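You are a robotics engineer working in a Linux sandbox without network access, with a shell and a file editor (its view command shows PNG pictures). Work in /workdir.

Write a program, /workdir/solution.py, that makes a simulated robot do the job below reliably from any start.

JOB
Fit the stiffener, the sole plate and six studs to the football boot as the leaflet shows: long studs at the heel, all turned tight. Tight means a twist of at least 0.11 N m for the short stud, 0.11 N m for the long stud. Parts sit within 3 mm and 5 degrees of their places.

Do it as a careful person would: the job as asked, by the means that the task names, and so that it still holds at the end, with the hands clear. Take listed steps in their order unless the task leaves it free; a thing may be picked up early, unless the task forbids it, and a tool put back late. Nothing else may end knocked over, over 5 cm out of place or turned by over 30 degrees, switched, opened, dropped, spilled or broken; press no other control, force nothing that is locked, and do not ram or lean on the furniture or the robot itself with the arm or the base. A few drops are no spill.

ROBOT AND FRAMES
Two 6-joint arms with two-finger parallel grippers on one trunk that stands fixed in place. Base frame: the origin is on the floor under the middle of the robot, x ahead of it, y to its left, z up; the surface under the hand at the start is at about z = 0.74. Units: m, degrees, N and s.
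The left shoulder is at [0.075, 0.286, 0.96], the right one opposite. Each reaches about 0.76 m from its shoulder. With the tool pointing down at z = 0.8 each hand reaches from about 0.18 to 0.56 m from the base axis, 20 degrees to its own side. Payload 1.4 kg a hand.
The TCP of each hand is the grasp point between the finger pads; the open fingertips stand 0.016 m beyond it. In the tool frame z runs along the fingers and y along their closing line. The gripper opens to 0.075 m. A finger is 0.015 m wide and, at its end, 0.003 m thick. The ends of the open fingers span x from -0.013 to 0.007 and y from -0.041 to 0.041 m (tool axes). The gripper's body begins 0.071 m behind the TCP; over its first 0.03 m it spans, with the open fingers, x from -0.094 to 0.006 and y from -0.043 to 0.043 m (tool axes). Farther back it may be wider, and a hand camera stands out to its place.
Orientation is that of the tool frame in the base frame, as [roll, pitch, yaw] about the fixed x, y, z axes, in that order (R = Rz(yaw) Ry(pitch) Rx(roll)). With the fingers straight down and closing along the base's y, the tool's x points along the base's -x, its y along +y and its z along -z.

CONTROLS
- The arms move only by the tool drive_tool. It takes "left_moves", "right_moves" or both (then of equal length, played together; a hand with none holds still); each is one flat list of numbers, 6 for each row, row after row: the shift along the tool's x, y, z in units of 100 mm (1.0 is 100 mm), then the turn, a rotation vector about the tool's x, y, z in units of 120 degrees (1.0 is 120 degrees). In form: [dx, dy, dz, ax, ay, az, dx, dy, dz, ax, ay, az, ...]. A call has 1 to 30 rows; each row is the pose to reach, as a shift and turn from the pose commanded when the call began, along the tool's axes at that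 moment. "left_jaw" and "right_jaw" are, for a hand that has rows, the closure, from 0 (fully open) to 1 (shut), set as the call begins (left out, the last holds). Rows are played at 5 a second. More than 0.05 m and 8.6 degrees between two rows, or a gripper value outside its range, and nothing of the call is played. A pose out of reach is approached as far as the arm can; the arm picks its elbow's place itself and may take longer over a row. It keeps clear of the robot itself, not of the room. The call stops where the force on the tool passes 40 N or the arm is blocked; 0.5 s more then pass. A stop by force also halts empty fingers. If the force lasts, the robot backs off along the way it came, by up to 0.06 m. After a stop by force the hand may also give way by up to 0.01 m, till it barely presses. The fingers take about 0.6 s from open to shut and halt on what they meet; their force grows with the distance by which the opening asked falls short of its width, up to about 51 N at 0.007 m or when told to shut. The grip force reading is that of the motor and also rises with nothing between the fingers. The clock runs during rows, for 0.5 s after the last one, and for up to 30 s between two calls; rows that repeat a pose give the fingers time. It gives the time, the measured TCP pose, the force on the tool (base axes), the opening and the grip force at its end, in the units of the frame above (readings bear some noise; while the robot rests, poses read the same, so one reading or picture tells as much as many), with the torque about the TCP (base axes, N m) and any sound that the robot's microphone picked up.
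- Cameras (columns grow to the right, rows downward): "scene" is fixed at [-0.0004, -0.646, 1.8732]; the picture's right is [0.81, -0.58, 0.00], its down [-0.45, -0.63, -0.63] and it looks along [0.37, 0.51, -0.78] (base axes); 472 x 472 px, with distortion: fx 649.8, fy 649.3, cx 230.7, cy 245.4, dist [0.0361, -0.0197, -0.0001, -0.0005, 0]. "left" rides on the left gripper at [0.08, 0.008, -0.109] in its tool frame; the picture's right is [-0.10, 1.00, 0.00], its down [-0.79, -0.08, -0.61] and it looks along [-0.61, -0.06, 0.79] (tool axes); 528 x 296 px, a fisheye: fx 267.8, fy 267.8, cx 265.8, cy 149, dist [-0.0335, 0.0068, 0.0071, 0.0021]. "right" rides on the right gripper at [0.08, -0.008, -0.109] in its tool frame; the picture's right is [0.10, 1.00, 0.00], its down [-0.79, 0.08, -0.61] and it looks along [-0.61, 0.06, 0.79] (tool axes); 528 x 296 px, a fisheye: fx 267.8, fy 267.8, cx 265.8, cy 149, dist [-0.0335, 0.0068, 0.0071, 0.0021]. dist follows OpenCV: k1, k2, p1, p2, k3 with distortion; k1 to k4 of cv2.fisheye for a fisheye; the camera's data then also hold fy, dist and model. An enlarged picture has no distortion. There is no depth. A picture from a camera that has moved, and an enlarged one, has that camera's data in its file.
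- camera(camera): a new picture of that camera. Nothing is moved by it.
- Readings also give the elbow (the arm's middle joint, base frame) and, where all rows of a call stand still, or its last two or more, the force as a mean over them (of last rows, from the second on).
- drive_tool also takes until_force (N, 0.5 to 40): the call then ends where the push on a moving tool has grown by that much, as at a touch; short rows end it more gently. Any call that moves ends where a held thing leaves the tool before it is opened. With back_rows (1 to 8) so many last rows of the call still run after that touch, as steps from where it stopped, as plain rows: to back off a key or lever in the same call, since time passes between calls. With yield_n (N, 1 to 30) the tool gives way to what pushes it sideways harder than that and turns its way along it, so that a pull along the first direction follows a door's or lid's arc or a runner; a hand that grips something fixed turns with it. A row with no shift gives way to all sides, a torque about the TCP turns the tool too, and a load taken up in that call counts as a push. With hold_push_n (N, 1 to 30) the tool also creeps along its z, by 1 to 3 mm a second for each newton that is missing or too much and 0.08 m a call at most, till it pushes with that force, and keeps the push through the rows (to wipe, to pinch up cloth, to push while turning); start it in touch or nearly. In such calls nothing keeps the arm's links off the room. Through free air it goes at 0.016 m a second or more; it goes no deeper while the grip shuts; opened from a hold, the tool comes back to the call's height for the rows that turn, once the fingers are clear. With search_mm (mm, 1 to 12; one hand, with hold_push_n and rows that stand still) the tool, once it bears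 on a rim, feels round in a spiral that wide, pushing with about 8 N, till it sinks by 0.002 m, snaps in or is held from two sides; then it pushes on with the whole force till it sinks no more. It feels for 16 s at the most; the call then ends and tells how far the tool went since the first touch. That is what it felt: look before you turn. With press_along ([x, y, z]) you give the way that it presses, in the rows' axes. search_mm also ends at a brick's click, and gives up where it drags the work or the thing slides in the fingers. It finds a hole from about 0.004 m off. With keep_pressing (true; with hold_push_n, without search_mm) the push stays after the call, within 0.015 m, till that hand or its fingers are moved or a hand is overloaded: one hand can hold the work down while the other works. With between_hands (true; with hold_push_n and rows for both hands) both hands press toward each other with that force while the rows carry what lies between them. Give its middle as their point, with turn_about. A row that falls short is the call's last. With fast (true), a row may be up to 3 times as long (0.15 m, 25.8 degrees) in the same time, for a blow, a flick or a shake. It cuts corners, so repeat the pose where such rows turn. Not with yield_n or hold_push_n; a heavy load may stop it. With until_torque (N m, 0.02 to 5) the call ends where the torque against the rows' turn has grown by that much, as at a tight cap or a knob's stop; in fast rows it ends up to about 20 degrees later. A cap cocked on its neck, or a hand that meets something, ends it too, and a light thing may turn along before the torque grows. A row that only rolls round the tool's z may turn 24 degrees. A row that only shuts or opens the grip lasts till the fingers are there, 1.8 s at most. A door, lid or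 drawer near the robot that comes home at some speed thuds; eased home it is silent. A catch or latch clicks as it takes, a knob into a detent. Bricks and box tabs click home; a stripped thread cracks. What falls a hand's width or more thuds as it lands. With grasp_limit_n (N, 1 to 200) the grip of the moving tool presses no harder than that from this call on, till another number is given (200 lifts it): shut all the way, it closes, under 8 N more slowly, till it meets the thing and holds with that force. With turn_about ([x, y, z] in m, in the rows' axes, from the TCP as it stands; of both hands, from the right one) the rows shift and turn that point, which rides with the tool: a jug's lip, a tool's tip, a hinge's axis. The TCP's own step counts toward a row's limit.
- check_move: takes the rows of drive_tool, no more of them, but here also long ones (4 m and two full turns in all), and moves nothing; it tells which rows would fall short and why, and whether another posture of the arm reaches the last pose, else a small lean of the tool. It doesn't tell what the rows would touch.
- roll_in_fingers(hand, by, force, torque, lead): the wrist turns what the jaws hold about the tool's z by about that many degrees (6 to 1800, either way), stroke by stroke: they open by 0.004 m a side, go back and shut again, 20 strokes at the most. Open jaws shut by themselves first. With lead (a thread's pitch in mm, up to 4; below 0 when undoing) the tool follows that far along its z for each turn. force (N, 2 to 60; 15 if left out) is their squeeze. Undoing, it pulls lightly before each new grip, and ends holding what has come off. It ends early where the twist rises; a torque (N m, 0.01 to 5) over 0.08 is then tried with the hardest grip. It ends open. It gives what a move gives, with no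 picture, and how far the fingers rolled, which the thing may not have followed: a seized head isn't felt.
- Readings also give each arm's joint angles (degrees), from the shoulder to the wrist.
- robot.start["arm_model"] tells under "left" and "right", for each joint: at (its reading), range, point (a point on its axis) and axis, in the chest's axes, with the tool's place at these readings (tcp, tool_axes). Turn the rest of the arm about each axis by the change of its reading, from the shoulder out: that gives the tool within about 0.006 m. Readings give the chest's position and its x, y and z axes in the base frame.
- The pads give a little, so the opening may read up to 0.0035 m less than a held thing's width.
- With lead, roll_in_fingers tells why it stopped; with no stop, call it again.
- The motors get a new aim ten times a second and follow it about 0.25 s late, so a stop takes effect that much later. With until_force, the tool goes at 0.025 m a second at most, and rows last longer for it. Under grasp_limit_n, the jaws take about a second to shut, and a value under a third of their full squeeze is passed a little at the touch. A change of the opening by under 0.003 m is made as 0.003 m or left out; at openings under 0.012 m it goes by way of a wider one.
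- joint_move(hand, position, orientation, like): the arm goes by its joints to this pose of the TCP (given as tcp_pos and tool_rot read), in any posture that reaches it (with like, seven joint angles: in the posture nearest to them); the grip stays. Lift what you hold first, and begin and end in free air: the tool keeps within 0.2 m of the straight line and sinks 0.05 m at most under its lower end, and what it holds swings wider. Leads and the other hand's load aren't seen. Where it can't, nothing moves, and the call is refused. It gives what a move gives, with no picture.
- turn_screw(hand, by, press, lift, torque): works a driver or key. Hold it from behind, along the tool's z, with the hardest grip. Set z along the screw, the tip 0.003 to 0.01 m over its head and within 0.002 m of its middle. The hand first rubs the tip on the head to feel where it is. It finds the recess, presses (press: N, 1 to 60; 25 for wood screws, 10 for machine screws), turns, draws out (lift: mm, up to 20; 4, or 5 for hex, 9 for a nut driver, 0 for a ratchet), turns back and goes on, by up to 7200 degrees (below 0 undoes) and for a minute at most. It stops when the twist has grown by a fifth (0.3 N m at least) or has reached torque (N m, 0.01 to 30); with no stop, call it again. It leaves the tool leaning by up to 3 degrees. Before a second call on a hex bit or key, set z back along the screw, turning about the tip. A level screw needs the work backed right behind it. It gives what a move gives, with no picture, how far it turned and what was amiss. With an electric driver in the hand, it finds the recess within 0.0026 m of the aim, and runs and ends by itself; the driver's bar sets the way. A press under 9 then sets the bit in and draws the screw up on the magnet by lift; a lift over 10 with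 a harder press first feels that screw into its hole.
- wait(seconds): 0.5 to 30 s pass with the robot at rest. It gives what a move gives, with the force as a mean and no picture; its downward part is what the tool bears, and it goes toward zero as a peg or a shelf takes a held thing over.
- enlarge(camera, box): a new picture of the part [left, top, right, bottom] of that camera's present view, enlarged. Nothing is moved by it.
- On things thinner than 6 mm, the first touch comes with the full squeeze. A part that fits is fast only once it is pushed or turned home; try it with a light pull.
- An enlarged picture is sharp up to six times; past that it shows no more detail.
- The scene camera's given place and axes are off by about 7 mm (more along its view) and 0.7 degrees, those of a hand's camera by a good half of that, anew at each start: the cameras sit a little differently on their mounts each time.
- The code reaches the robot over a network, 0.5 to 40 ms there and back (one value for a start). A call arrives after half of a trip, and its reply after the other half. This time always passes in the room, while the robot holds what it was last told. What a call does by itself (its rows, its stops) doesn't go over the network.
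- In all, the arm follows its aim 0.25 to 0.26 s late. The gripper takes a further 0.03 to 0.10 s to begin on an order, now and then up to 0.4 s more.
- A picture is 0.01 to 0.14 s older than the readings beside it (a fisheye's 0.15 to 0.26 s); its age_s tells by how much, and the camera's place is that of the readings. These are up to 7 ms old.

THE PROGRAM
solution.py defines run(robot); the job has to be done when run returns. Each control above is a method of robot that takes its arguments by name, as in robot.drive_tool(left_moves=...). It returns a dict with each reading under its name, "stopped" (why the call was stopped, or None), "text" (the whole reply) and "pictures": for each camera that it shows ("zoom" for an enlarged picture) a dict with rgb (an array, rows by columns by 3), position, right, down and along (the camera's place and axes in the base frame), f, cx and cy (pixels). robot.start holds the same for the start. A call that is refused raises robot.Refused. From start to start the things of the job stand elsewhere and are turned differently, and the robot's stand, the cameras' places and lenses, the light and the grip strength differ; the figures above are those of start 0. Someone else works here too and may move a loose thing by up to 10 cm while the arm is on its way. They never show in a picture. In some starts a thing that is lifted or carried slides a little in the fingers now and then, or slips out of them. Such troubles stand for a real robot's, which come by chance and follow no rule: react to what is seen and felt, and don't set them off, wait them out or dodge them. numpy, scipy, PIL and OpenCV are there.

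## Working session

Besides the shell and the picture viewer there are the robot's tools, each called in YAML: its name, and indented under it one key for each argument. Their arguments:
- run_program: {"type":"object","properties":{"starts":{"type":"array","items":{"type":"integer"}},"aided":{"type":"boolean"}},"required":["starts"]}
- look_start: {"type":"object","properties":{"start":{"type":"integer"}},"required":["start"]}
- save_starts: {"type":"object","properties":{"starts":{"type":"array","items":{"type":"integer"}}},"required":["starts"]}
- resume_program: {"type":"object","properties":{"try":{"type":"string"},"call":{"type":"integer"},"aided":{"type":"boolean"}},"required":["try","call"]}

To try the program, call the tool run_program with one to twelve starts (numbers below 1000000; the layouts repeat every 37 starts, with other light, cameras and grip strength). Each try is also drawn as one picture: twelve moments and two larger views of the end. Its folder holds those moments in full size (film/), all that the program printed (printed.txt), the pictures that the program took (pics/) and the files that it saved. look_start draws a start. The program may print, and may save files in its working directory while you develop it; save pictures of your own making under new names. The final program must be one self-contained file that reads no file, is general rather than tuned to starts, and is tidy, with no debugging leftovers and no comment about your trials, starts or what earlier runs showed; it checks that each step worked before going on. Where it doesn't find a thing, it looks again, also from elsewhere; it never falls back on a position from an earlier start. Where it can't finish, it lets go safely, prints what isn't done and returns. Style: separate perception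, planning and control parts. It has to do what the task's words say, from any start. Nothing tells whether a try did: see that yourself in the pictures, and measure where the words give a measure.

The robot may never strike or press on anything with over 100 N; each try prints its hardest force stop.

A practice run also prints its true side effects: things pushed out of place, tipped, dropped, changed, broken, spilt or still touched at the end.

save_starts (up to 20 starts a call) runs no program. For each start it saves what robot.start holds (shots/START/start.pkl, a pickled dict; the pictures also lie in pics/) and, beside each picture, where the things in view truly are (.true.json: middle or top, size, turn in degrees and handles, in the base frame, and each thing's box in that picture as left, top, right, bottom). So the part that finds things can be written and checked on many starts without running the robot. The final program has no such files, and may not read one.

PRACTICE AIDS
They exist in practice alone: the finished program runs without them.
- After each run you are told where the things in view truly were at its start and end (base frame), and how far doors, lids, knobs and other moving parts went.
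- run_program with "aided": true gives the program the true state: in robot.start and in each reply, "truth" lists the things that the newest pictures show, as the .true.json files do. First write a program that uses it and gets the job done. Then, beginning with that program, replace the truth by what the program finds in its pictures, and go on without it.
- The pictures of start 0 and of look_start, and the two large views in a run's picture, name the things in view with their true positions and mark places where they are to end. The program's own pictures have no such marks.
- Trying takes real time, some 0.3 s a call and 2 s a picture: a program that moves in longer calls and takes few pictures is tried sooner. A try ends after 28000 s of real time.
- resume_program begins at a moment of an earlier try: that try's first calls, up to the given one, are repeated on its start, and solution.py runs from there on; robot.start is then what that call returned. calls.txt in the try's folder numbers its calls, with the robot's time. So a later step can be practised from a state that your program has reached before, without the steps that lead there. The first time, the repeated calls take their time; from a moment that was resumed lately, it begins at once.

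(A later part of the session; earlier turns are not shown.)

```bash
cd /workdir && cat src/a_geometry.py src/b_shapes.py; cat dbg.py full.py short.py
```

```text
"""Fits the stiffener, the sole plate and six studs to a football boot.

Parts: geometry, the shapes of the things, perception, planning, control, the job.
Lengths are in metres and angles in degrees unless a name says otherwise.
"""
from collections import namedtuple
from functools import partial
from itertools import product

import cv2
import numpy as np
from scipy.ndimage import gaussian_filter1d
from scipy.optimize import least_squares
from scipy.spatial import ConvexHull
from scipy.spatial.transform import Rotation

# ====================================================================== geometry

MM = 1e-3
UP = np.array([0.0, 0.0, 1.0])


def rot_x(angle):
    c, s = np.cos(np.radians(angle)), np.sin(np.radians(angle))
    return np.array([[1, 0, 0], [0, c, -s], [0, s, c]])


def rot_y(angle):
    c, s = np.cos(np.radians(angle)), np.sin(np.radians(angle))
    return np.array([[c, 0, s], [0, 1, 0], [-s, 0, c]])


def rot_z(angle):
    c, s = np.cos(np.radians(angle)), np.sin(np.radians(angle))
    return np.array([[c, -s, 0], [s, c, 0], [0, 0, 1]])


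def pose(rotation=np.eye(3), position=(0, 0, 0)):
    result = np.eye(4)
    result[:3, :3], result[:3, 3] = rotation, position
    return result


def shift(x=0.0, y=0.0, z=0.0):
    return pose(position=(x, y, z))


def level(position, yaw):
    return pose(rot_z(yaw), position)


def inverse(frame):
    return pose(frame[:3, :3].T, -frame[:3, :3].T @ frame[:3, 3])


def carry(frame, points):
    return np.asarray(points) @ frame[:3, :3].T + frame[:3, 3]


def from_twist(twist):
    """A pose from a shift and a rotation vector in radians."""
    return pose(cv2.Rodrigues(np.array(twist[3:], float))[0], twist[:3])


def to_twist(frame):
    return np.r_[frame[:3, 3], Rotation.from_matrix(frame[:3, :3]).as_rotvec()]


def yaw_of(frame):
    return np.degrees(np.arctan2(frame[1, 0], frame[0, 0]))


def tilt_of(frame):
    return np.degrees(np.arccos(np.clip(frame[2, 2], -1, 1)))


def wrap(angle, period=360.0):
    return (angle + period / 2) % period - period / 2


def norm(vector):
    return float(np.linalg.norm(vector))


def ring(radius, z, count=24, centre=(0, 0), start=0.0):
    a = np.radians(start + np.arange(count) * 360 / count)
    return np.c_[centre[0] + radius * np.cos(a), centre[1] + radius * np.sin(a), np.full(count, z)]


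def rounded_box(half_x, half_y, radius, z):
    a = np.radians([0, 30, 60, 90])
    corner = np.c_[half_x - radius + radius * np.cos(a), half_y - radius + radius * np.sin(a)]
    return at_height(np.vstack([corner, corner[::-1] * [-1, 1], -corner, corner[::-1] * [1, -1]]), z)


def at_height(points, z):
    return np.c_[np.asarray(points)[:, :2], np.full(len(points), z)]


def along_contour(corners, step):
    """Evenly spaced points and tangents on a closed polygon."""
    sides = np.roll(corners, -1, 0) - corners
    lengths = np.linalg.norm(sides, axis=1)
    ends = np.cumsum(lengths)
    count = max(6, int(ends[-1] / step))
    way = (np.arange(count) + 0.5) * ends[-1] / count
    k = np.searchsorted(ends, way)
    tangents = sides[k] / lengths[k, None]
    return corners[k] + tangents * (way - ends[k] + lengths[k])[:, None], tangents


def faces_eye(points, tangents, eye):
    """Where the outer side of a counter-clockwise level contour is turned to the eye."""
    return tangents[:, 1] * (eye[0] - points[:, 0]) - tangents[:, 0] * (eye[1] - points[:, 1]) > 0


class Solid:
    """A convex body."""

    def __init__(self, corners, planes=None):
        self.corners = np.asarray(corners, float)
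        self.planes = np.unique(ConvexHull(corners).equations.round(7), axis=0) if planes is None else planes

    def moved(self, frame):
        normals = self.planes[:, :3] @ frame[:3, :3].T
        return Solid(carry(frame, self.corners), np.c_[normals, self.planes[:, 3] - normals @ frame[:3, 3]])

    def meets_rays(self, eye, points, margin, reach=1.0):
        """Which lines of sight to the points, drawn out by the factor reach, pass through the body."""
        height = self.planes[:, :3] @ eye + self.planes[:, 3] - margin
        slope = (points - eye) @ self.planes[:, :3].T
        crossing = -height / np.where(np.abs(slope) < 1e-12, 1e-12, slope)
        enter = np.where(slope < 0, crossing, 0).max(1, initial=0)
        return enter < np.where(slope >= 0, crossing, reach).min(1, initial=reach)

    def outline(self, eye, step, others=()):
        """Points and tangents of the silhouette, but for those in line with the other bodies."""
        ahead = self.corners.mean(0) - eye
        right = np.cross(ahead, [0.1, 0.2, 1.0])
        rays = self.corners - eye
        flat = np.c_[rays @ right, rays @ np.cross(right, ahead) / norm(ahead)] / (rays @ ahead)[:, None]
        order = cv2.convexHull((flat * 1e3).astype(np.float32), clockwise=False, returnPoints=False)[:, 0]
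        points, tangents = along_contour(self.corners[order], step)
        free = np.ones(len(points), bool)
        for other in others:
            free &= ~other.meets_rays(eye, points, 0.3 * MM, reach=2.0)
        return points[free], tangents[free]

# ====================================================================== shapes
# Boot and plate: x from heel to toe, z = 0 on the boot's sole and under the plate.
# Stud: z = 0 under its flange, x through a corner of its hexagon.

TABLE_Z = 0.74
SOLE_Z = TABLE_Z + 0.125
HOLES = np.array([[88, 27], [88, -20], [34, 28], [34, -28], [-100, -19], [-100, 19]]) * MM
HOLE_IS_HEEL = HOLES[:, 0] < 0
INSERT_TOP = 4.4 * MM
POCKET = np.array([-32, 0, -2]) * MM
PLATE_TOP = 5.1 * MM
BLOCK_TOP = 18 * MM
BLOCK_SEATS = np.array([[x, y] for x in (-50, 0, 50) for y in (-25, 25)]) * MM
THREAD_LENGTH, THREAD_PITCH, STARTED_HEIGHT = 5 * MM, 0.8 * MM, 3.5 * MM
STUD_FLATS, RIB_WIDTH = 14 * MM, 11.4 * MM
LUG_LENGTH, LUG_THICKNESS, LUG_OFFSET = 40 * MM, 5 * MM, 21.5 * MM

_TOE = [(53, -48.5), (78, -44.5), (99, -38.6), (116, -29.3), (129.5, -17.2), (137.6, -5.5), (140.2, 7.7),
        (137.6, 21), (129.5, 31.2), (116, 41), (99, 47.6), (78, 50), (53, 50)]
_HEEL = [(-80, 35.8), (-98, 34.3), (-116, 30.8), (-129, 23.3), (-137.5, 12), (-140, 0), (-137.5, -12),
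         (-129, -23.3), (-116, -30.8), (-98, -34.3), (-80, -35.8)]
_WAIST = [(31.5, 45.6), (19, 37.1), (6, 30.8), (-6, 26.7), (-19, 24.4), (-32, 23.6), (-45, 24.3), (-57, 26.5),
          (-69, 30.5)]
SOLE_OUTLINE = (np.array(_TOE + [(27, 44.6), (0, 36.6), (-27, 33.6), (-53, 35.2)] + _HEEL
                         + [(-53, -37.8), (-27, -40), (0, -43), (27, -47)]) * [0.9954, 0.977] - [0.2, 0]) * MM
PLATE_OUTLINE = np.array(_TOE + _WAIST + _HEEL + [(x, -y) for x, y in _WAIST[:0:-1]] + [(33, -47.2)]) * MM
BOOT_BOXES = np.array([[(0, 0, -60), (142, 52, 62)], [(0, 0, -117), (160, 75, 8)], [(-85, -60, -95), (20, 45, 25)],
                       [(70, 290, 0), (190, 110, 150)]]) * MM


def stack(*layers):
    return Solid(np.vstack(layers) * MM)


INSERT = stack(ring(4.35, 0, 16), ring(4.35, 3.55, 16), ring(3.55, 4.36, 16))
PLATED_INSERT = stack(ring(4.35, 2.8, 16), ring(4.35, 3.55, 16), ring(3.55, 4.36, 16))
FLANGE = stack(rounded_box(45, 13, 4, 0.3), rounded_box(45, 13, 4, 1.4))
RIB = stack(rounded_box(36.9, 5.7, 3, 1.7), rounded_box(36.9, 5.7, 3, 10.7), rounded_box(35.4, 4.2, 1.5, 12.1))
LUGS = [stack(rounded_box(20, 2.5, 1, 4), rounded_box(20, 2.5, 1, 12)).moved(shift(POCKET[0], y))
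        for y in (-LUG_OFFSET, LUG_OFFSET)]
BLOCK = stack(rounded_box(75, 50, 1, 0), rounded_box(75, 50, 1, 18))
BOOT_BODY = Solid(np.vstack([at_height(SOLE_OUTLINE * 1.1, z) for z in (-0.04, 0.02)]))
STUD_FLANGE = stack(ring(9.49, 0.2), ring(9.49, 1.0))
STUD_THREAD = stack(ring(2.5, 0, 12), ring(2.5, -5, 12))
STUD_HEXAGON = {heel: stack(ring(8.05, 1.2, 6), ring(8.05, top, 6)) for heel, top in ((False, 8.85), (True, 12.9))}
STUD_TIP = {heel: stack(ring(6.7, foot), ring(4.9, foot + 5.5), ring(4.1, foot + 6.2))
            for heel, foot in ((False, 8.85), (True, 12.9))}

FINGER_CORNER = np.array([6, 0, 16]) * MM
FINGER = [stack([(6, 0, 16), (-5.5, 0, 16), (6, 3, 16), (-5.5, 3, 16)],
                [(6, 0, -11), (-30, 0, -11), (6, 7.8, -11), (-30, 7.8, -11)]),
          stack([(6, 0, -11), (-30, 0, -11), (6, 7.8, -11), (-30, 7.8, -11)],
                [(6, 0, -75), (-94, 0, -75), (6, 24, -75), (-94, 24, -75)])]
PALM = stack([(x, y, z) for x in (-100, 8) for y in (-65, 65) for z in (-110, -68)])


def hand_balls(gap):
    """Balls (x, y, z, radius) in the tool frame that cover the hand and its camera."""
    half = gap / MM / 2
    fingers = [(x, side * (half + y), z, radius) for side in (-1, 1) for x, y, z, radius in (
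        (2, 1.5, 12, 4), (-4, 4, -5, 9), (-22, 4, -8, 8), (-6, 9, -35, 12), (-42, 9, -35, 12), (-10, 14, -65, 16),
        (-76, 14, -65, 16))]
    palm = [(x, y, -88, 21) for x in (-80, -46, -12) for y in (-45, 0, 45)]
    rest = [(80, 0, -109, 16), (55, 0, -110, 10), (30, 0, -110, 10), (-44, 0, -130, 42), (-44, 0, -170, 42)]
    return np.array(fingers + palm + rest) * MM


def stud_seat(hole):
    return shift(*HOLES[hole], PLATE_TOP)


def stud_solids(heel):
    return [STUD_FLANGE, STUD_HEXAGON[heel], STUD_TIP[heel]]


def gripper_solids(gap):
    """The fingers and the palm in the tool frame."""
    mirrors = [pose(np.diag([1.0, side, 1.0]), (0, side * gap / 2, 0)) for side in (-1, 1)]
    return [part.moved(mirror) for part in FINGER for mirror in mirrors] + [PALM]



import pickle, time, os, base64, io
np.set_printoptions(precision=2, suppress=True, linewidth=220)
_N = [0]
STATE = None
ROBOT = [None]
def show(arm, views, tag, *things):
    """things: (model, base pose)"""
    back = inverse(arm.camera)
    for view in views:
        im = view.rgb.astype(np.uint8).copy()
        for model, frame in things:
            for edge in visible_edges(model, back @ frame, arm.blockers()):
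                for p in view.project(back @ frame, edge)[1]:
                    cv2.circle(im, tuple(int(round(v * 16)) for v in p), 12, (0, 255, 0), -1, cv2.LINE_AA, 4)
        _N[0] += 1
        cv2.imwrite('o%03d_%s.jpg' % (_N[0], tag), im[::-1, ::-1, ::-1], [cv2.IMWRITE_JPEG_QUALITY, 92])
def fmt(T):
    return '%s yaw %.1f tilt %.1f' % (T[:3, 3] * 1e3, yaw_of(T), tilt_of(T))
class Counted:
    def __init__(self, robot):
        self.r, self.n, self.start, self.Refused, self.truth = robot, 0, robot.start, robot.Refused, {}
        ROBOT[0] = self; self.t = 0
    def __getattr__(self, name):
        f = getattr(self.r, name)
        def call(**k):
            r = f(**k); self.n += 1; self.t = r.get('t', self.t)
            if r.get('truth'): self.truth = r['truth']
            return r
        return call
class _P(pickle.Pickler):
    def persistent_id(self, o):
        if isinstance(o, Counted): return 'robot'
        if isinstance(o, type) and o.__name__ in globals() and globals()[o.__name__] is o and o.__module__ == __name__: return 'c:' + o.__name__
        if isinstance(o, np.ndarray) and o.size > 50000: return 'big'
def checkpoint(name, robot, state):
    b = io.BytesIO(); _P(b).dump((state, robot.n))
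    open('ck_%s.pkl' % name, 'wb').write(b.getvalue()); print('CHECKPOINT', name, robot.n)
def restore(robot):
    class U(pickle.Unpickler):
        def persistent_load(self, p):
            return robot if p == 'robot' else None if p == 'big' else globals()[p[2:]]
    state, robot.n = U(io.BytesIO(base64.b64decode(STATE))).load()
    return state
_play = Arm.play
def _logged(self, aims, gap=None, **options):
    q, aim = self.q.copy(), self.aim.copy()
    try:
        _play(self, aims, gap, **options)
    finally:
        with open('moves.pkl', 'ab') as f:
            pickle.dump(dict(side=self.side, q0=q, aim0=aim, aims=np.array(aims), q=self.q.copy(), gap=self.gap, t=self.reply['t'], force=self.reply[self.side + '_force'], moment=self.reply[self.side + '_moment'], joints=self.joints, options=options), f)
Arm.play = _logged
def truth(robot, word):
    t = robot.truth; t = t.get('things', t) if isinstance(t, dict) else t
    return [x for x in t if word in x['name']]
def log(*a):
    print('%5.0f %4d' % (ROBOT[0].t, ROBOT[0].n), *[round(x, 4) if isinstance(x, float) else x for x in a])
def dump(arm, views, tag, frame, **more):
    with open('notes.pkl', 'ab') as f:
        pickle.dump(dict(n=_N[0], tag=tag, side=arm.side, camera=arm.camera, tool=arm.tool, gap=arm.gap, frame=frame, boot=arm.boot if arm.calibration.first_boot is not None else None,
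                         views=[v.__dict__ | {'rgb': cv2.imencode('.jpg', v.rgb.astype(np.uint8), [cv2.IMWRITE_JPEG_QUALITY, 97, cv2.IMWRITE_JPEG_SAMPLING_FACTOR, cv2.IMWRITE_JPEG_SAMPLING_FACTOR_444])[1]} for v in views], **more), f)
def note(arm, views, tag, model, s):
    show(arm, views, tag.replace(' ', '_'), (model, s.pose))
    dump(arm, views, tag, s.pose)
    log('  o%03d' % _N[0], arm.side[0], tag, fmt(s.pose), '%.2f' % s.support, s.count)
def offset(a, b):
    t = to_twist(inverse(a) @ b)
    return '(%.1f %.1f %.1f | %.1f %.1f %.1f)' % (*(t[:3] * 1e3), *np.degrees(t[3:]))
def tr(word):
    return [(x['centre'], x['yaw'], x['tilt']) for x in truth(ROBOT[0], word)]
def state(arm, tag, place):
    r = arm.reply; s = arm.side
    log('   ', tag, 'c', (corner_of(arm.tool) - place) * 1e3, 'hd %.1f' % heading_of(arm.tool), 'lag', arm.aim - arm.q - arm.rest, 'gap', arm.gap, r[s + '_grip_force'], 'M', r[s + '_moment'], 'F', r[s + '_force'], [x for x in r['text'].split('\n') if 'sound' in x or 'hear' in x or 'crack' in x])
def snapshot(job):
    import traceback; print(''.join(traceback.format_exc().splitlines(True)[-9:-1]))
    _N[0] += 1; log('snapshot o%03d' % _N[0], job.left.gap, job.right.gap)
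    for c in ('scene', 'left', 'right'):
        cv2.imwrite('o%03d_trouble_%s.jpg' % (_N[0], c), job.robot.r.camera(camera=c)['pictures'][c]['rgb'][..., ::-1]); job.robot.n += 1

def run(robot):
    import sys, contextlib
    robot = Counted(robot)
    with open('log.txt', 'w', buffering=1) as f, contextlib.redirect_stdout(f):
        if STATE is None:
            Job(robot).carry_out()
        else:
            restore(robot).carry_out(FIRST)
    print(''.join(l for l in open('log.txt') if l.startswith(('Trouble', 'Not done', 'All parts')))[-700:])

Job.screw_home = lambda self, arm, hole: None
def run(robot):
    import sys, contextlib
    robot = Counted(robot)
    with open('log.txt', 'w', buffering=1) as f, contextlib.redirect_stdout(f):
        if STATE is None:
            Job(robot).carry_out()
        else:
            restore(robot).carry_out(FIRST)
    print(''.join(l for l in open('log.txt') if l.startswith(('Trouble', 'Not done', 'All parts')))[-700:])
```

```bash
cd /workdir && cat src/c_perception.py
```

```text
# ====================================================================== perception
# A model is a function of the eye's place (in the thing's frame) that lists the thing's edges.
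# The shade of an edge is higher on its inner side, to the left of its tangents.

Edge = namedtuple("Edge", "points tangents shade weight")
Sighting = namedtuple("Sighting", "pose information support count")


def _log(rgb, channel):
    return 60 * np.log(rgb[..., channel] + 20)


def shade_green(rgb):
    return _log(rgb, 1)


def shade_white(rgb):
    return _log(rgb, 0)


def shade_dark(rgb):
    return -0.75 * (_log(rgb, 0) + _log(rgb, 1))


def shade_red(rgb):
    return _log(rgb, 0) - _log(rgb, 1)


def shade_orange(rgb):
    return 1.5 * (_log(rgb, 0) - _log(rgb, 1))


def shade_brass(rgb):
    return 2 * (_log(rgb, 1) - _log(rgb, 2))


def shade_blue(rgb):
    return 1.5 * (_log(rgb, 2) - _log(rgb, 1)) + 0.5 * (rgb[..., 2] - rgb[..., 1])


def shade_steel(rgb):
    return _log(rgb, 2)


def shade_wood(rgb):
    return _log(rgb, 0) - _log(rgb, 2)


def _above(value, threshold, width):
    return np.clip((value - threshold) / width + 0.5, 0, 1)


def is_red(rgb):
    return _above(shade_red(rgb), 30, 12) * _above(shade_wood(rgb), 25, 12)


def is_blue(rgb):
    return _above(_log(rgb, 2) - _log(rgb, 1), 21, 8) * _above(-shade_wood(rgb), 35, 16) * _above(rgb[..., 2], 70, 30)


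def is_white(rgb):
    return _above(shade_red(rgb), -11, 8) * _above(-shade_wood(rgb), -12, 6) * _above(rgb[..., 1], 135, 50)


def is_wood(rgb):
    return _above(shade_wood(rgb), 7, 8) * _above(-shade_red(rgb), -34, 10) * _above(rgb[..., 0], 100, 40)


def joined(parts, shade, weight):
    return Edge(np.vstack([p[0] for p in parts]), np.vstack([p[1] for p in parts]), shade, weight)


def only(contour, keep):
    return contour[0][keep], contour[1][keep]


def boot_model(eye, pocket=True):
    rim = along_contour(at_height(SOLE_OUTLINE, 0), 6 * MM)
    inserts = [INSERT.moved(shift(*hole)).outline(eye, 2 * MM) for hole in HOLES]
    edges = [Edge(*only(rim, ~faces_eye(*rim, eye)), shade_red, 0.3), joined(inserts, shade_brass, 0.6)]
    if pocket:
        floor = along_contour(rounded_box(45.2, 12.95, 0.1, 0) * MM + POCKET, 3 * MM)
        lip = along_contour(rounded_box(46.1, 14.15, 0.1, 2) * MM + POCKET, 3 * MM)

        def inside(points, z, half):
            spot = points + (eye - points) * ((z - points[:, 2]) / (eye[2] - points[:, 2]))[:, None]
            return (np.abs(spot - POCKET)[:, :2] < np.array(half) * MM).all(1)

        edges.append(joined([only(floor, inside(floor[0], 0, (46.1, 14.15))),
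                             only(lip, inside(lip[0], POCKET[2], (45.2, 12.95)))], shade_green, 1.0))
    return edges


def stiffener_model(eye):
    return [joined([FLANGE.outline(eye, 2 * MM, [RIB]), RIB.outline(eye, 2 * MM, [FLANGE])], shade_blue, 1.0)]


def stiffened_boot_model(eye):
    return unhidden(boot_model(eye, pocket=False), eye, [RIB.moved(shift(*POCKET))])


def plate_model(eye):
    rim = along_contour(at_height(PLATE_OUTLINE, 4.6 * MM), 5 * MM)
    rim = only(rim, ~faces_eye(*rim, eye))
    slot = along_contour(rounded_box(37.6, 6.95, 2, 4.6) * MM + [POCKET[0], 0, 0], 4 * MM)
    slot = only(slot, faces_eye(*slot, eye))
    washers = [along_contour(ring(11 * MM, PLATE_TOP, 72, hole), 3 * MM) for hole in HOLES]
    edges = [Edge(*rim, shade_white, 0.3), Edge(*slot, shade_dark, 0.1), joined(washers, shade_dark, 1.0)]
    return unhidden(edges, eye, LUGS)


def block_model(eye):
    return [Edge(*BLOCK.outline(eye, 4 * MM), shade_wood, 1.0)]


def stud_model(heel, hexagon=True, thread=False):
    flange, prism, tip = stud_solids(heel)
    shade = shade_dark if heel else shade_orange

    def model(eye):
        foot = tip.outline(eye, 1.2 * MM)
        near = (foot[0][:, 2] < tip.corners[:, 2].min() + 0.1 * MM)
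        edges = [Edge(*flange.outline(eye, 1.2 * MM, [prism, tip] + [STUD_THREAD] * thread), shade, 1.0),
                 Edge(*only(foot, near), shade_steel, 0.4)]
        if hexagon:
            edges.append(Edge(*prism.outline(eye, 1.0 * MM, [flange, tip]), shade, 1.0))
        return edges

    return model


def finger_model(gap):
    lines = [((4.5, 0.1, 15.86), (-4, 0.1, 15.86), 8), ((-7, 0.1, 14.18), (-19.5, 0.1, 0.18), 8),
             ((5.5, 6.66, -5), (5.5, 3.46, 13), 10), ((5.9, 2.1, 15.5), (5.9, 1.4, 15.5), 4)]
    parts = []
    for side in (-1, 1):
        for start, end, count in lines:
            points = np.linspace(start, end, count) * MM + [0, gap / 2, 0]
            tangent = np.subtract(end, start) / norm(np.subtract(end, start))
            parts.append((points * [1, side, 1], np.tile(tangent * [side, 1, side], (count, 1))))
    return lambda eye: [joined(parts, shade_dark, 1.0)]


def placed(model, frame):
    """The model as a part, at that frame, of a larger thing."""
    back = inverse(frame)
    return lambda eye: [Edge(carry(frame, e.points), e.tangents @ frame[:3, :3].T, e.shade, e.weight)
                        for e in model(carry(back, eye))]


def together(*models):
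    return lambda eye: [edge for model in models for edge in model(eye)]


def unhidden(edges, eye, solids):
    result = []
    for edge in edges:
        seen = np.ones(len(edge.points), bool)
        for solid in solids:
            seen &= ~solid.meets_rays(eye, edge.points, 0.5 * MM, reach=0.995)
        if seen.any():
            result.append(Edge(edge.points[seen], edge.tangents[seen], edge.shade, edge.weight))
    return result


def studs_at(frames):
    """The bodies of studs, given as pairs of a frame and whether the stud is a long one."""
    return [solid.moved(frame) for frame, heel in frames for solid in stud_solids(heel)]


def stocked_block_model(stock):
    """The block with its studs; stock tells for each filled seat whether the stud is a long one."""
    studs = [(shift(*BLOCK_SEATS[seat], BLOCK_TOP), heel) for seat, heel in stock.items()]
    bodies = [studs_at([stud]) for stud in studs]
    models = [placed(stud_model(heel, hexagon=False), frame) for frame, heel in studs] + [block_model]
    return lambda eye: [edge for k, model in enumerate(models)
                        for edge in unhidden(model(eye), eye, sum(bodies[:k] + bodies[k + 1:], []))]


# A thing is found by its colour within its outline, at that height over its frame, but for the marks.
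Thing = namedtuple("Thing", "name model colour outline marks level height period")
_POCKET_MARK = rounded_box(45, 13, 1, 0) * MM + POCKET
BOOT = Thing("boot", boot_model, is_red, at_height(SOLE_OUTLINE, 0), [_POCKET_MARK], SOLE_Z, 0.0, 360)
STIFFENER = Thing("stiffener", stiffener_model, is_blue, rounded_box(45, 14, 4, 5) * MM, [], TABLE_Z, 5 * MM, 180)
PLATE = Thing("sole plate", plate_model, is_white, at_height(PLATE_OUTLINE, PLATE_TOP),
              [ring(9 * MM, 0, 12, hole) for hole in HOLES] + [rounded_box(36, 6, 1, 0) * MM + POCKET],
              TABLE_Z, PLATE_TOP, 360)
STUD_BLOCK = Thing("stud block", block_model, is_wood, rounded_box(75, 50, 1, 18) * MM, [], TABLE_Z, BLOCK_TOP, 180)


class View:
    """A picture with its lens."""

    def __init__(self, picture):
        self.rgb = picture["rgb"].astype(np.float32)
        self.focal = np.array([picture["f"], picture.get("fy", picture["f"])])
        self.centre = np.array([picture["cx"], picture["cy"]]) - 0.5
        self.fisheye = picture["dist"] if picture.get("model") == "fisheye" else None
        self.size = np.array(self.rgb.shape[1::-1])

    def pixels(self, points):
        """Where points of the camera's frame lie in the picture."""
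        if self.fisheye is None:
            return points[..., :2] / np.maximum(points[..., 2:], 1e-3) * self.focal + self.centre
        off = np.linalg.norm(points[..., :2], axis=-1, keepdims=True) + 1e-12
        angle = np.arctan2(off, points[..., 2:])
        bent = angle * np.polyval(np.r_[self.fisheye[::-1], 1], np.minimum(angle, 1.3) ** 2)
        return points[..., :2] / off * bent * self.focal + self.centre

    def pixels_per_mm(self, points):
        depth = points[:, 2] if self.fisheye is None else np.linalg.norm(points, axis=1)
        return self.focal[0] * MM / np.maximum(depth, 0.05)

    def shows(self, pixels):
        return ((pixels > 2) & (pixels < self.size - 3)).all(-1)

    def project(self, frame, edge):
        """An edge's points in view, their pixels, outward normals and scale."""
        points = carry(frame, edge.points)
        pixels = self.pixels(points)
        ahead = self.pixels(carry(frame, edge.points + edge.tangents * 1e-4)) - pixels
        normals = ahead[:, ::-1] * [-1, 1] / (np.linalg.norm(ahead, axis=1, keepdims=True) + 1e-12)
        seen = self.shows(pixels) & (points[:, 2] > 0.02)
        return edge.points[seen], pixels[seen], normals[seen], self.pixels_per_mm(points[seen])


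def sample(image, pixels):
    pixels = pixels.astype(np.float32)
    return cv2.remap(image, pixels[..., 0], pixels[..., 1], cv2.INTER_LINEAR, borderMode=cv2.BORDER_REPLICATE)


def nearest_steps(view, shade, pixels, normals, reach):
    """Seeks along each normal, up to reach pixels, the place where the shade falls."""
    way = np.arange(-int(reach.max() + 5), int(reach.max() + 5) + 0.1, 0.5)
    line = pixels[:, None] + normals[:, None] * way[:, None]
    beside = normals[:, None, ::-1] * [1, -1]
    profile = shade(sum(sample(view.rgb, line + k * beside) for k in (-1, 0, 1)) / 3)
    fall = -2 * gaussian_filter1d(profile, 2, order=1, axis=1, mode="nearest")
    peak = np.zeros(fall.shape, bool)
    peak[:, 1:-1] = (fall[:, 1:-1] >= fall[:, :-2]) & (fall[:, 1:-1] > fall[:, 2:])
    merit = np.where(peak & (np.abs(way) <= reach[:, None]), fall * np.exp(-0.5 * (way / reach[:, None]) ** 2), 0)
    best, rows = np.clip(merit.argmax(1), 1, len(way) - 2), np.arange(len(pixels))
    before, at, after = fall[rows, best - 1], fall[rows, best], fall[rows, best + 1]
    offset = way[best] + 0.25 * (before - after) / np.minimum(before - 2 * at + after, -1e-6)
    return pixels + normals * offset[:, None], (merit[rows, best] > 0) & (at > 2.0)


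def visible_edges(model, frame, blockers):
    back = inverse(frame)
    return unhidden(model(back[:3, 3]), back[:3, 3], [solid.moved(back) for solid in blockers])


def slide(views, frame, model, blockers, reach_mm, turn=0.0):
    """Shifts the thing in its own plane, and turns it, to where its edges meet the picture's."""
    edges = visible_edges(model, frame, blockers)
    if not edges:
        return frame
    step = max(0.6, reach_mm / 9)
    ticks = np.arange(-round(reach_mm / step), round(reach_mm / step) + 1) * step * MM
    grid = np.array([(x, y, 0) for x in ticks for y in ticks])
    arm = max(np.linalg.norm(edge.points[:, :2], axis=1).max() for edge in edges)
    count = int(np.ceil(np.radians(turn) * arm / (1.5 * step * MM)))
    yaws = np.linspace(-turn, turn, 2 * count + 1) if count else [0.0]
    score = np.zeros((len(yaws), len(grid)))
    for view in views:
        blur = max(1.0, 0.6 * step * view.pixels_per_mm(frame[None, :3, 3])[0])
        slopes = {}
        for edge in edges:
            if edge.shade not in slopes:
                smooth = cv2.GaussianBlur(edge.shade(view.rgb), (0, 0), blur)
                slopes[edge.shade] = np.dstack(np.gradient(smooth * blur)[::-1])
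            for k, yaw in enumerate(yaws):
                points, _, normals, _ = view.project(frame @ pose(rot_z(yaw)), edge)
                if len(points):
                    pixels = view.pixels(carry(frame, grid[:, None] + points @ rot_z(yaw).T))
                    fall = -(sample(slopes[edge.shade], pixels) * normals).sum(-1)
                    score[k] += np.sqrt(edge.weight) * (np.clip(fall, -2, 8) * view.shows(pixels)).sum(1)
    k, j = np.unravel_index(score.argmax(), score.shape)
    return frame @ level(grid[j], yaws[k])


def slide_across(views, frame, model, blockers, reach_mm):
    """Shifts the thing across the line of sight to where its edges meet the picture's."""
    ahead = frame[:3, 3] / norm(frame[:3, 3])
    right = np.cross([0, 1, 0], ahead) / norm(np.cross([0, 1, 0], ahead))
    facing = pose(np.array([right, np.cross(ahead, right), ahead]).T, frame[:3, 3])
    within = inverse(facing) @ frame
    return slide(views, facing, placed(model, within), blockers, reach_mm) @ within


def align(views, frame, model, blockers, spread, reaches=(3, 2, 1.3, 0.8, 0.6)):
    """Fits the thing's pose in the camera's frame; spread says how far (mm, degrees) it may be from frame."""
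    prior = np.diag(1 / np.r_[np.array(spread[:3]) * MM, np.radians(spread[3:])] ** 2)
    guess = inverse(frame)
    for reach in reaches:
        matches, sought = [], 0
        for edge in visible_edges(model, frame, blockers):
            for view in views:
                points, pixels, normals, scale = view.project(frame, edge)
                sought += len(points)
                if len(points):
                    found, good = nearest_steps(view, edge.shade, pixels, normals, np.clip(reach * scale, 1.5, 60))
                    weights = edge.weight * np.minimum(1, scale[good] / 3) ** 2
                    matches.append((view, points[good], found[good], normals[good] / scale[good, None], weights))
        if sum(len(match[1]) for match in matches) < 6:
            return Sighting(frame, prior, 0.0, 0)

        def misfit(trial):
            return np.concatenate([((view.pixels(carry(trial, points)) - found) * normals).sum(1)
                                   for view, points, found, normals, _ in matches])

        weights = np.concatenate([match[4] for match in matches]) / max(0.25, 0.4 * reach) ** 2
        for _ in range(3):
            errors = misfit(frame)
            slope = np.array([misfit(frame @ from_twist(d)) - errors for d in np.eye(6) * 1e-6]).T / 1e-6
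            robust = weights / (1 + (errors / max(0.2, 0.4 * reach)) ** 2) ** 2
            information = slope.T @ (slope * robust[:, None])
            pull = slope.T @ (robust * errors) + prior @ to_twist(guess @ frame)
            frame = frame @ from_twist(-np.linalg.solve(information + prior, pull))
    pixel = np.concatenate([np.linalg.norm(match[3], axis=1) for match in matches])
    close = int((np.abs(misfit(frame)) < np.maximum(0.4, pixel)).sum())
    return Sighting(frame, information + prior, close / sought, close)


def fingers_in(views, seat, gap):
    """Sights the fingertips; seat is about where the tool is in the camera's frame."""
    model, sightings = finger_model(gap), []
    for depth in (0, -7 * MM, 7 * MM):
        frame = shift(z=depth) @ seat
        facing = pose(position=carry(frame, FINGER_CORNER))
        within = inverse(facing) @ frame
        frame = slide(views, facing, placed(model, within), [], 11) @ within
        sightings.append(align(views, frame, model, [], (6, 6, 6, 0.5, 0.5, 0.5), (4, 3, 2, 1.3, 0.8, 0.5)))
        if sightings[-1].support > 0.9:
            break
    return max(sightings, key=lambda sighting: sighting.support)


def hexagon_turn(views, frame, heel, blockers):
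    """The turn about its axis at which a stud's hexagon fits the pictures best."""
    flange, prism, tip = stud_solids(heel)
    shade = shade_dark if heel else shade_orange
    angles = np.arange(0, 60, 2.5)
    score = np.zeros(len(angles))
    for view in views:
        blur = max(1.0, 0.2 * view.pixels_per_mm(frame[None, :3, 3])[0])
        slopes = np.dstack(np.gradient(cv2.GaussianBlur(shade(view.rgb), (0, 0), blur) * blur)[::-1])
        for k, angle in enumerate(angles):
            turned = frame @ pose(rot_z(angle))
            model = lambda eye: [Edge(*prism.outline(eye, 0.4 * MM, [flange, tip]), shade, 1.0)]
            for edge in visible_edges(model, turned, blockers):
                _, pixels, normals, _ = view.project(turned, edge)
                if len(pixels):
                    score[k] += np.clip(-(sample(slopes, pixels[None])[0] * normals).sum(1), 0, 10).sum()
    return angles[score.argmax()]


def stock_in(view, frame):
    """Which seats of the block hold a stud, and whether it is a long, dark one."""
    eye, stock = inverse(frame)[:3, 3], {}
    for seat, place in enumerate(at_height(BLOCK_SEATS, BLOCK_TOP)):
        toward = np.degrees(np.arctan2(*(eye - place)[1::-1]))
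        stud, wood = (np.median(sample(view.rgb, view.pixels(carry(frame, place + np.array(
            [rot_z(toward + turn) @ [radius, 0, z] for turn in range(-40, 41, 10)]) * MM))[None])[0], 0)
            for radius, z in ((7.5, 3.5), (15, 0)))
        if shade_wood(stud) - shade_wood(wood) > 28:
            stock[seat] = False
        elif shade_white(stud) - shade_white(wood) < -45:
            stock[seat] = True
    return stock


def stencil(thing, yaw, cell):
    """Weights that are positive on the thing and negative round it and on its marks."""
    half = int((np.linalg.norm(thing.outline[:, :2], axis=1).max() + 16 * MM) / cell)

    def filled(polygons):
        image = np.zeros((2 * half + 1, 2 * half + 1), np.uint8)
        for polygon in polygons:
            corners = ((polygon @ rot_z(yaw).T)[:, 1::-1] / cell + half) * 16
            cv2.fillPoly(image, [corners.round().astype(np.int32)], 1, shift=4)
        return image

    body, marks = filled([thing.outline]), filled(thing.marks)
    round_it = cv2.dilate(body, np.ones((3, 3), np.uint8), iterations=int(14 * MM / cell)) - body
    share = 0.4 * bool(thing.marks)
    inside = body & ~marks
    return (inside / inside.sum() - (1 - share) * round_it / round_it.sum()
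            - share * marks / max(1, marks.sum())).astype(np.float32)


def likely_poses(view, camera, blockers, thing, centre, half, count=3, cell=3 * MM):
    """The best matches of the thing's colour and outline in a square of the plane in which it lies."""
    ticks = np.arange(-half, half, cell)
    grid = np.stack(np.meshgrid(centre[0] + ticks, centre[1] + ticks, [thing.level + thing.height], indexing="ij"), -1)
    points = carry(inverse(camera), grid[:, :, 0])
    pixels = view.pixels(points)
    seen = view.shows(pixels) & (points[..., 2] > 0.03)
    for solid in blockers:
        seen[seen] &= ~solid.meets_rays(np.zeros(3), points[seen], 2 * MM)
    mask = np.where(seen, thing.colour(sample(view.rgb, pixels)), 0.25).astype(np.float32)
    yaws = np.arange(0, thing.period, 5.0)
    scores = np.array([cv2.filter2D(mask - 0.25, -1, stencil(thing, yaw, cell), borderType=cv2.BORDER_CONSTANT)
                       for yaw in yaws])
    found = []
    for _ in range(count):
        k, i, j = np.unravel_index(scores.argmax(), scores.shape)
        if scores[k, i, j] < 0.3:
            break
        found.append(level([*grid[i, j, 0, :2], thing.level], yaws[k]))
        near = int(40 * MM / cell)
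        scores[np.abs(wrap(yaws - yaws[k], thing.period)) <= 90, max(0, i - near):i + near, max(0, j - near):j + near] = 0
    return found


def relative(part, base, eye, depth_error):
    """The part's sighting in the frame of the base's, both seen from the eye, with the doubts of both."""
    back = inverse(part.pose) @ base.pose
    turn, lever = back[:3, :3], np.cross(np.eye(3), back[:3, 3])
    transfer = np.block([[turn, lever @ turn], [np.zeros((3, 3)), turn]])
    ray = np.r_[carry(inverse(part.pose), eye) * depth_error, 0, 0, 0]
    spread = (np.linalg.inv(part.information) + transfer @ np.linalg.inv(base.information) @ transfer.T
              + np.outer(ray, ray) + np.diag(np.r_[[0.1 * MM] * 3, np.radians([0.1] * 3)] ** 2))
    return part._replace(pose=inverse(back), information=np.linalg.inv(spread))


def fused(sightings):
    """One pose from sightings of the same thing in the same frame."""
    first = sightings[0].pose
    pull = sum(s.information @ to_twist(inverse(first) @ s.pose) for s in sightings)
    return first @ from_twist(np.linalg.solve(sum(s.information for s in sightings) + np.eye(6), pull))
```

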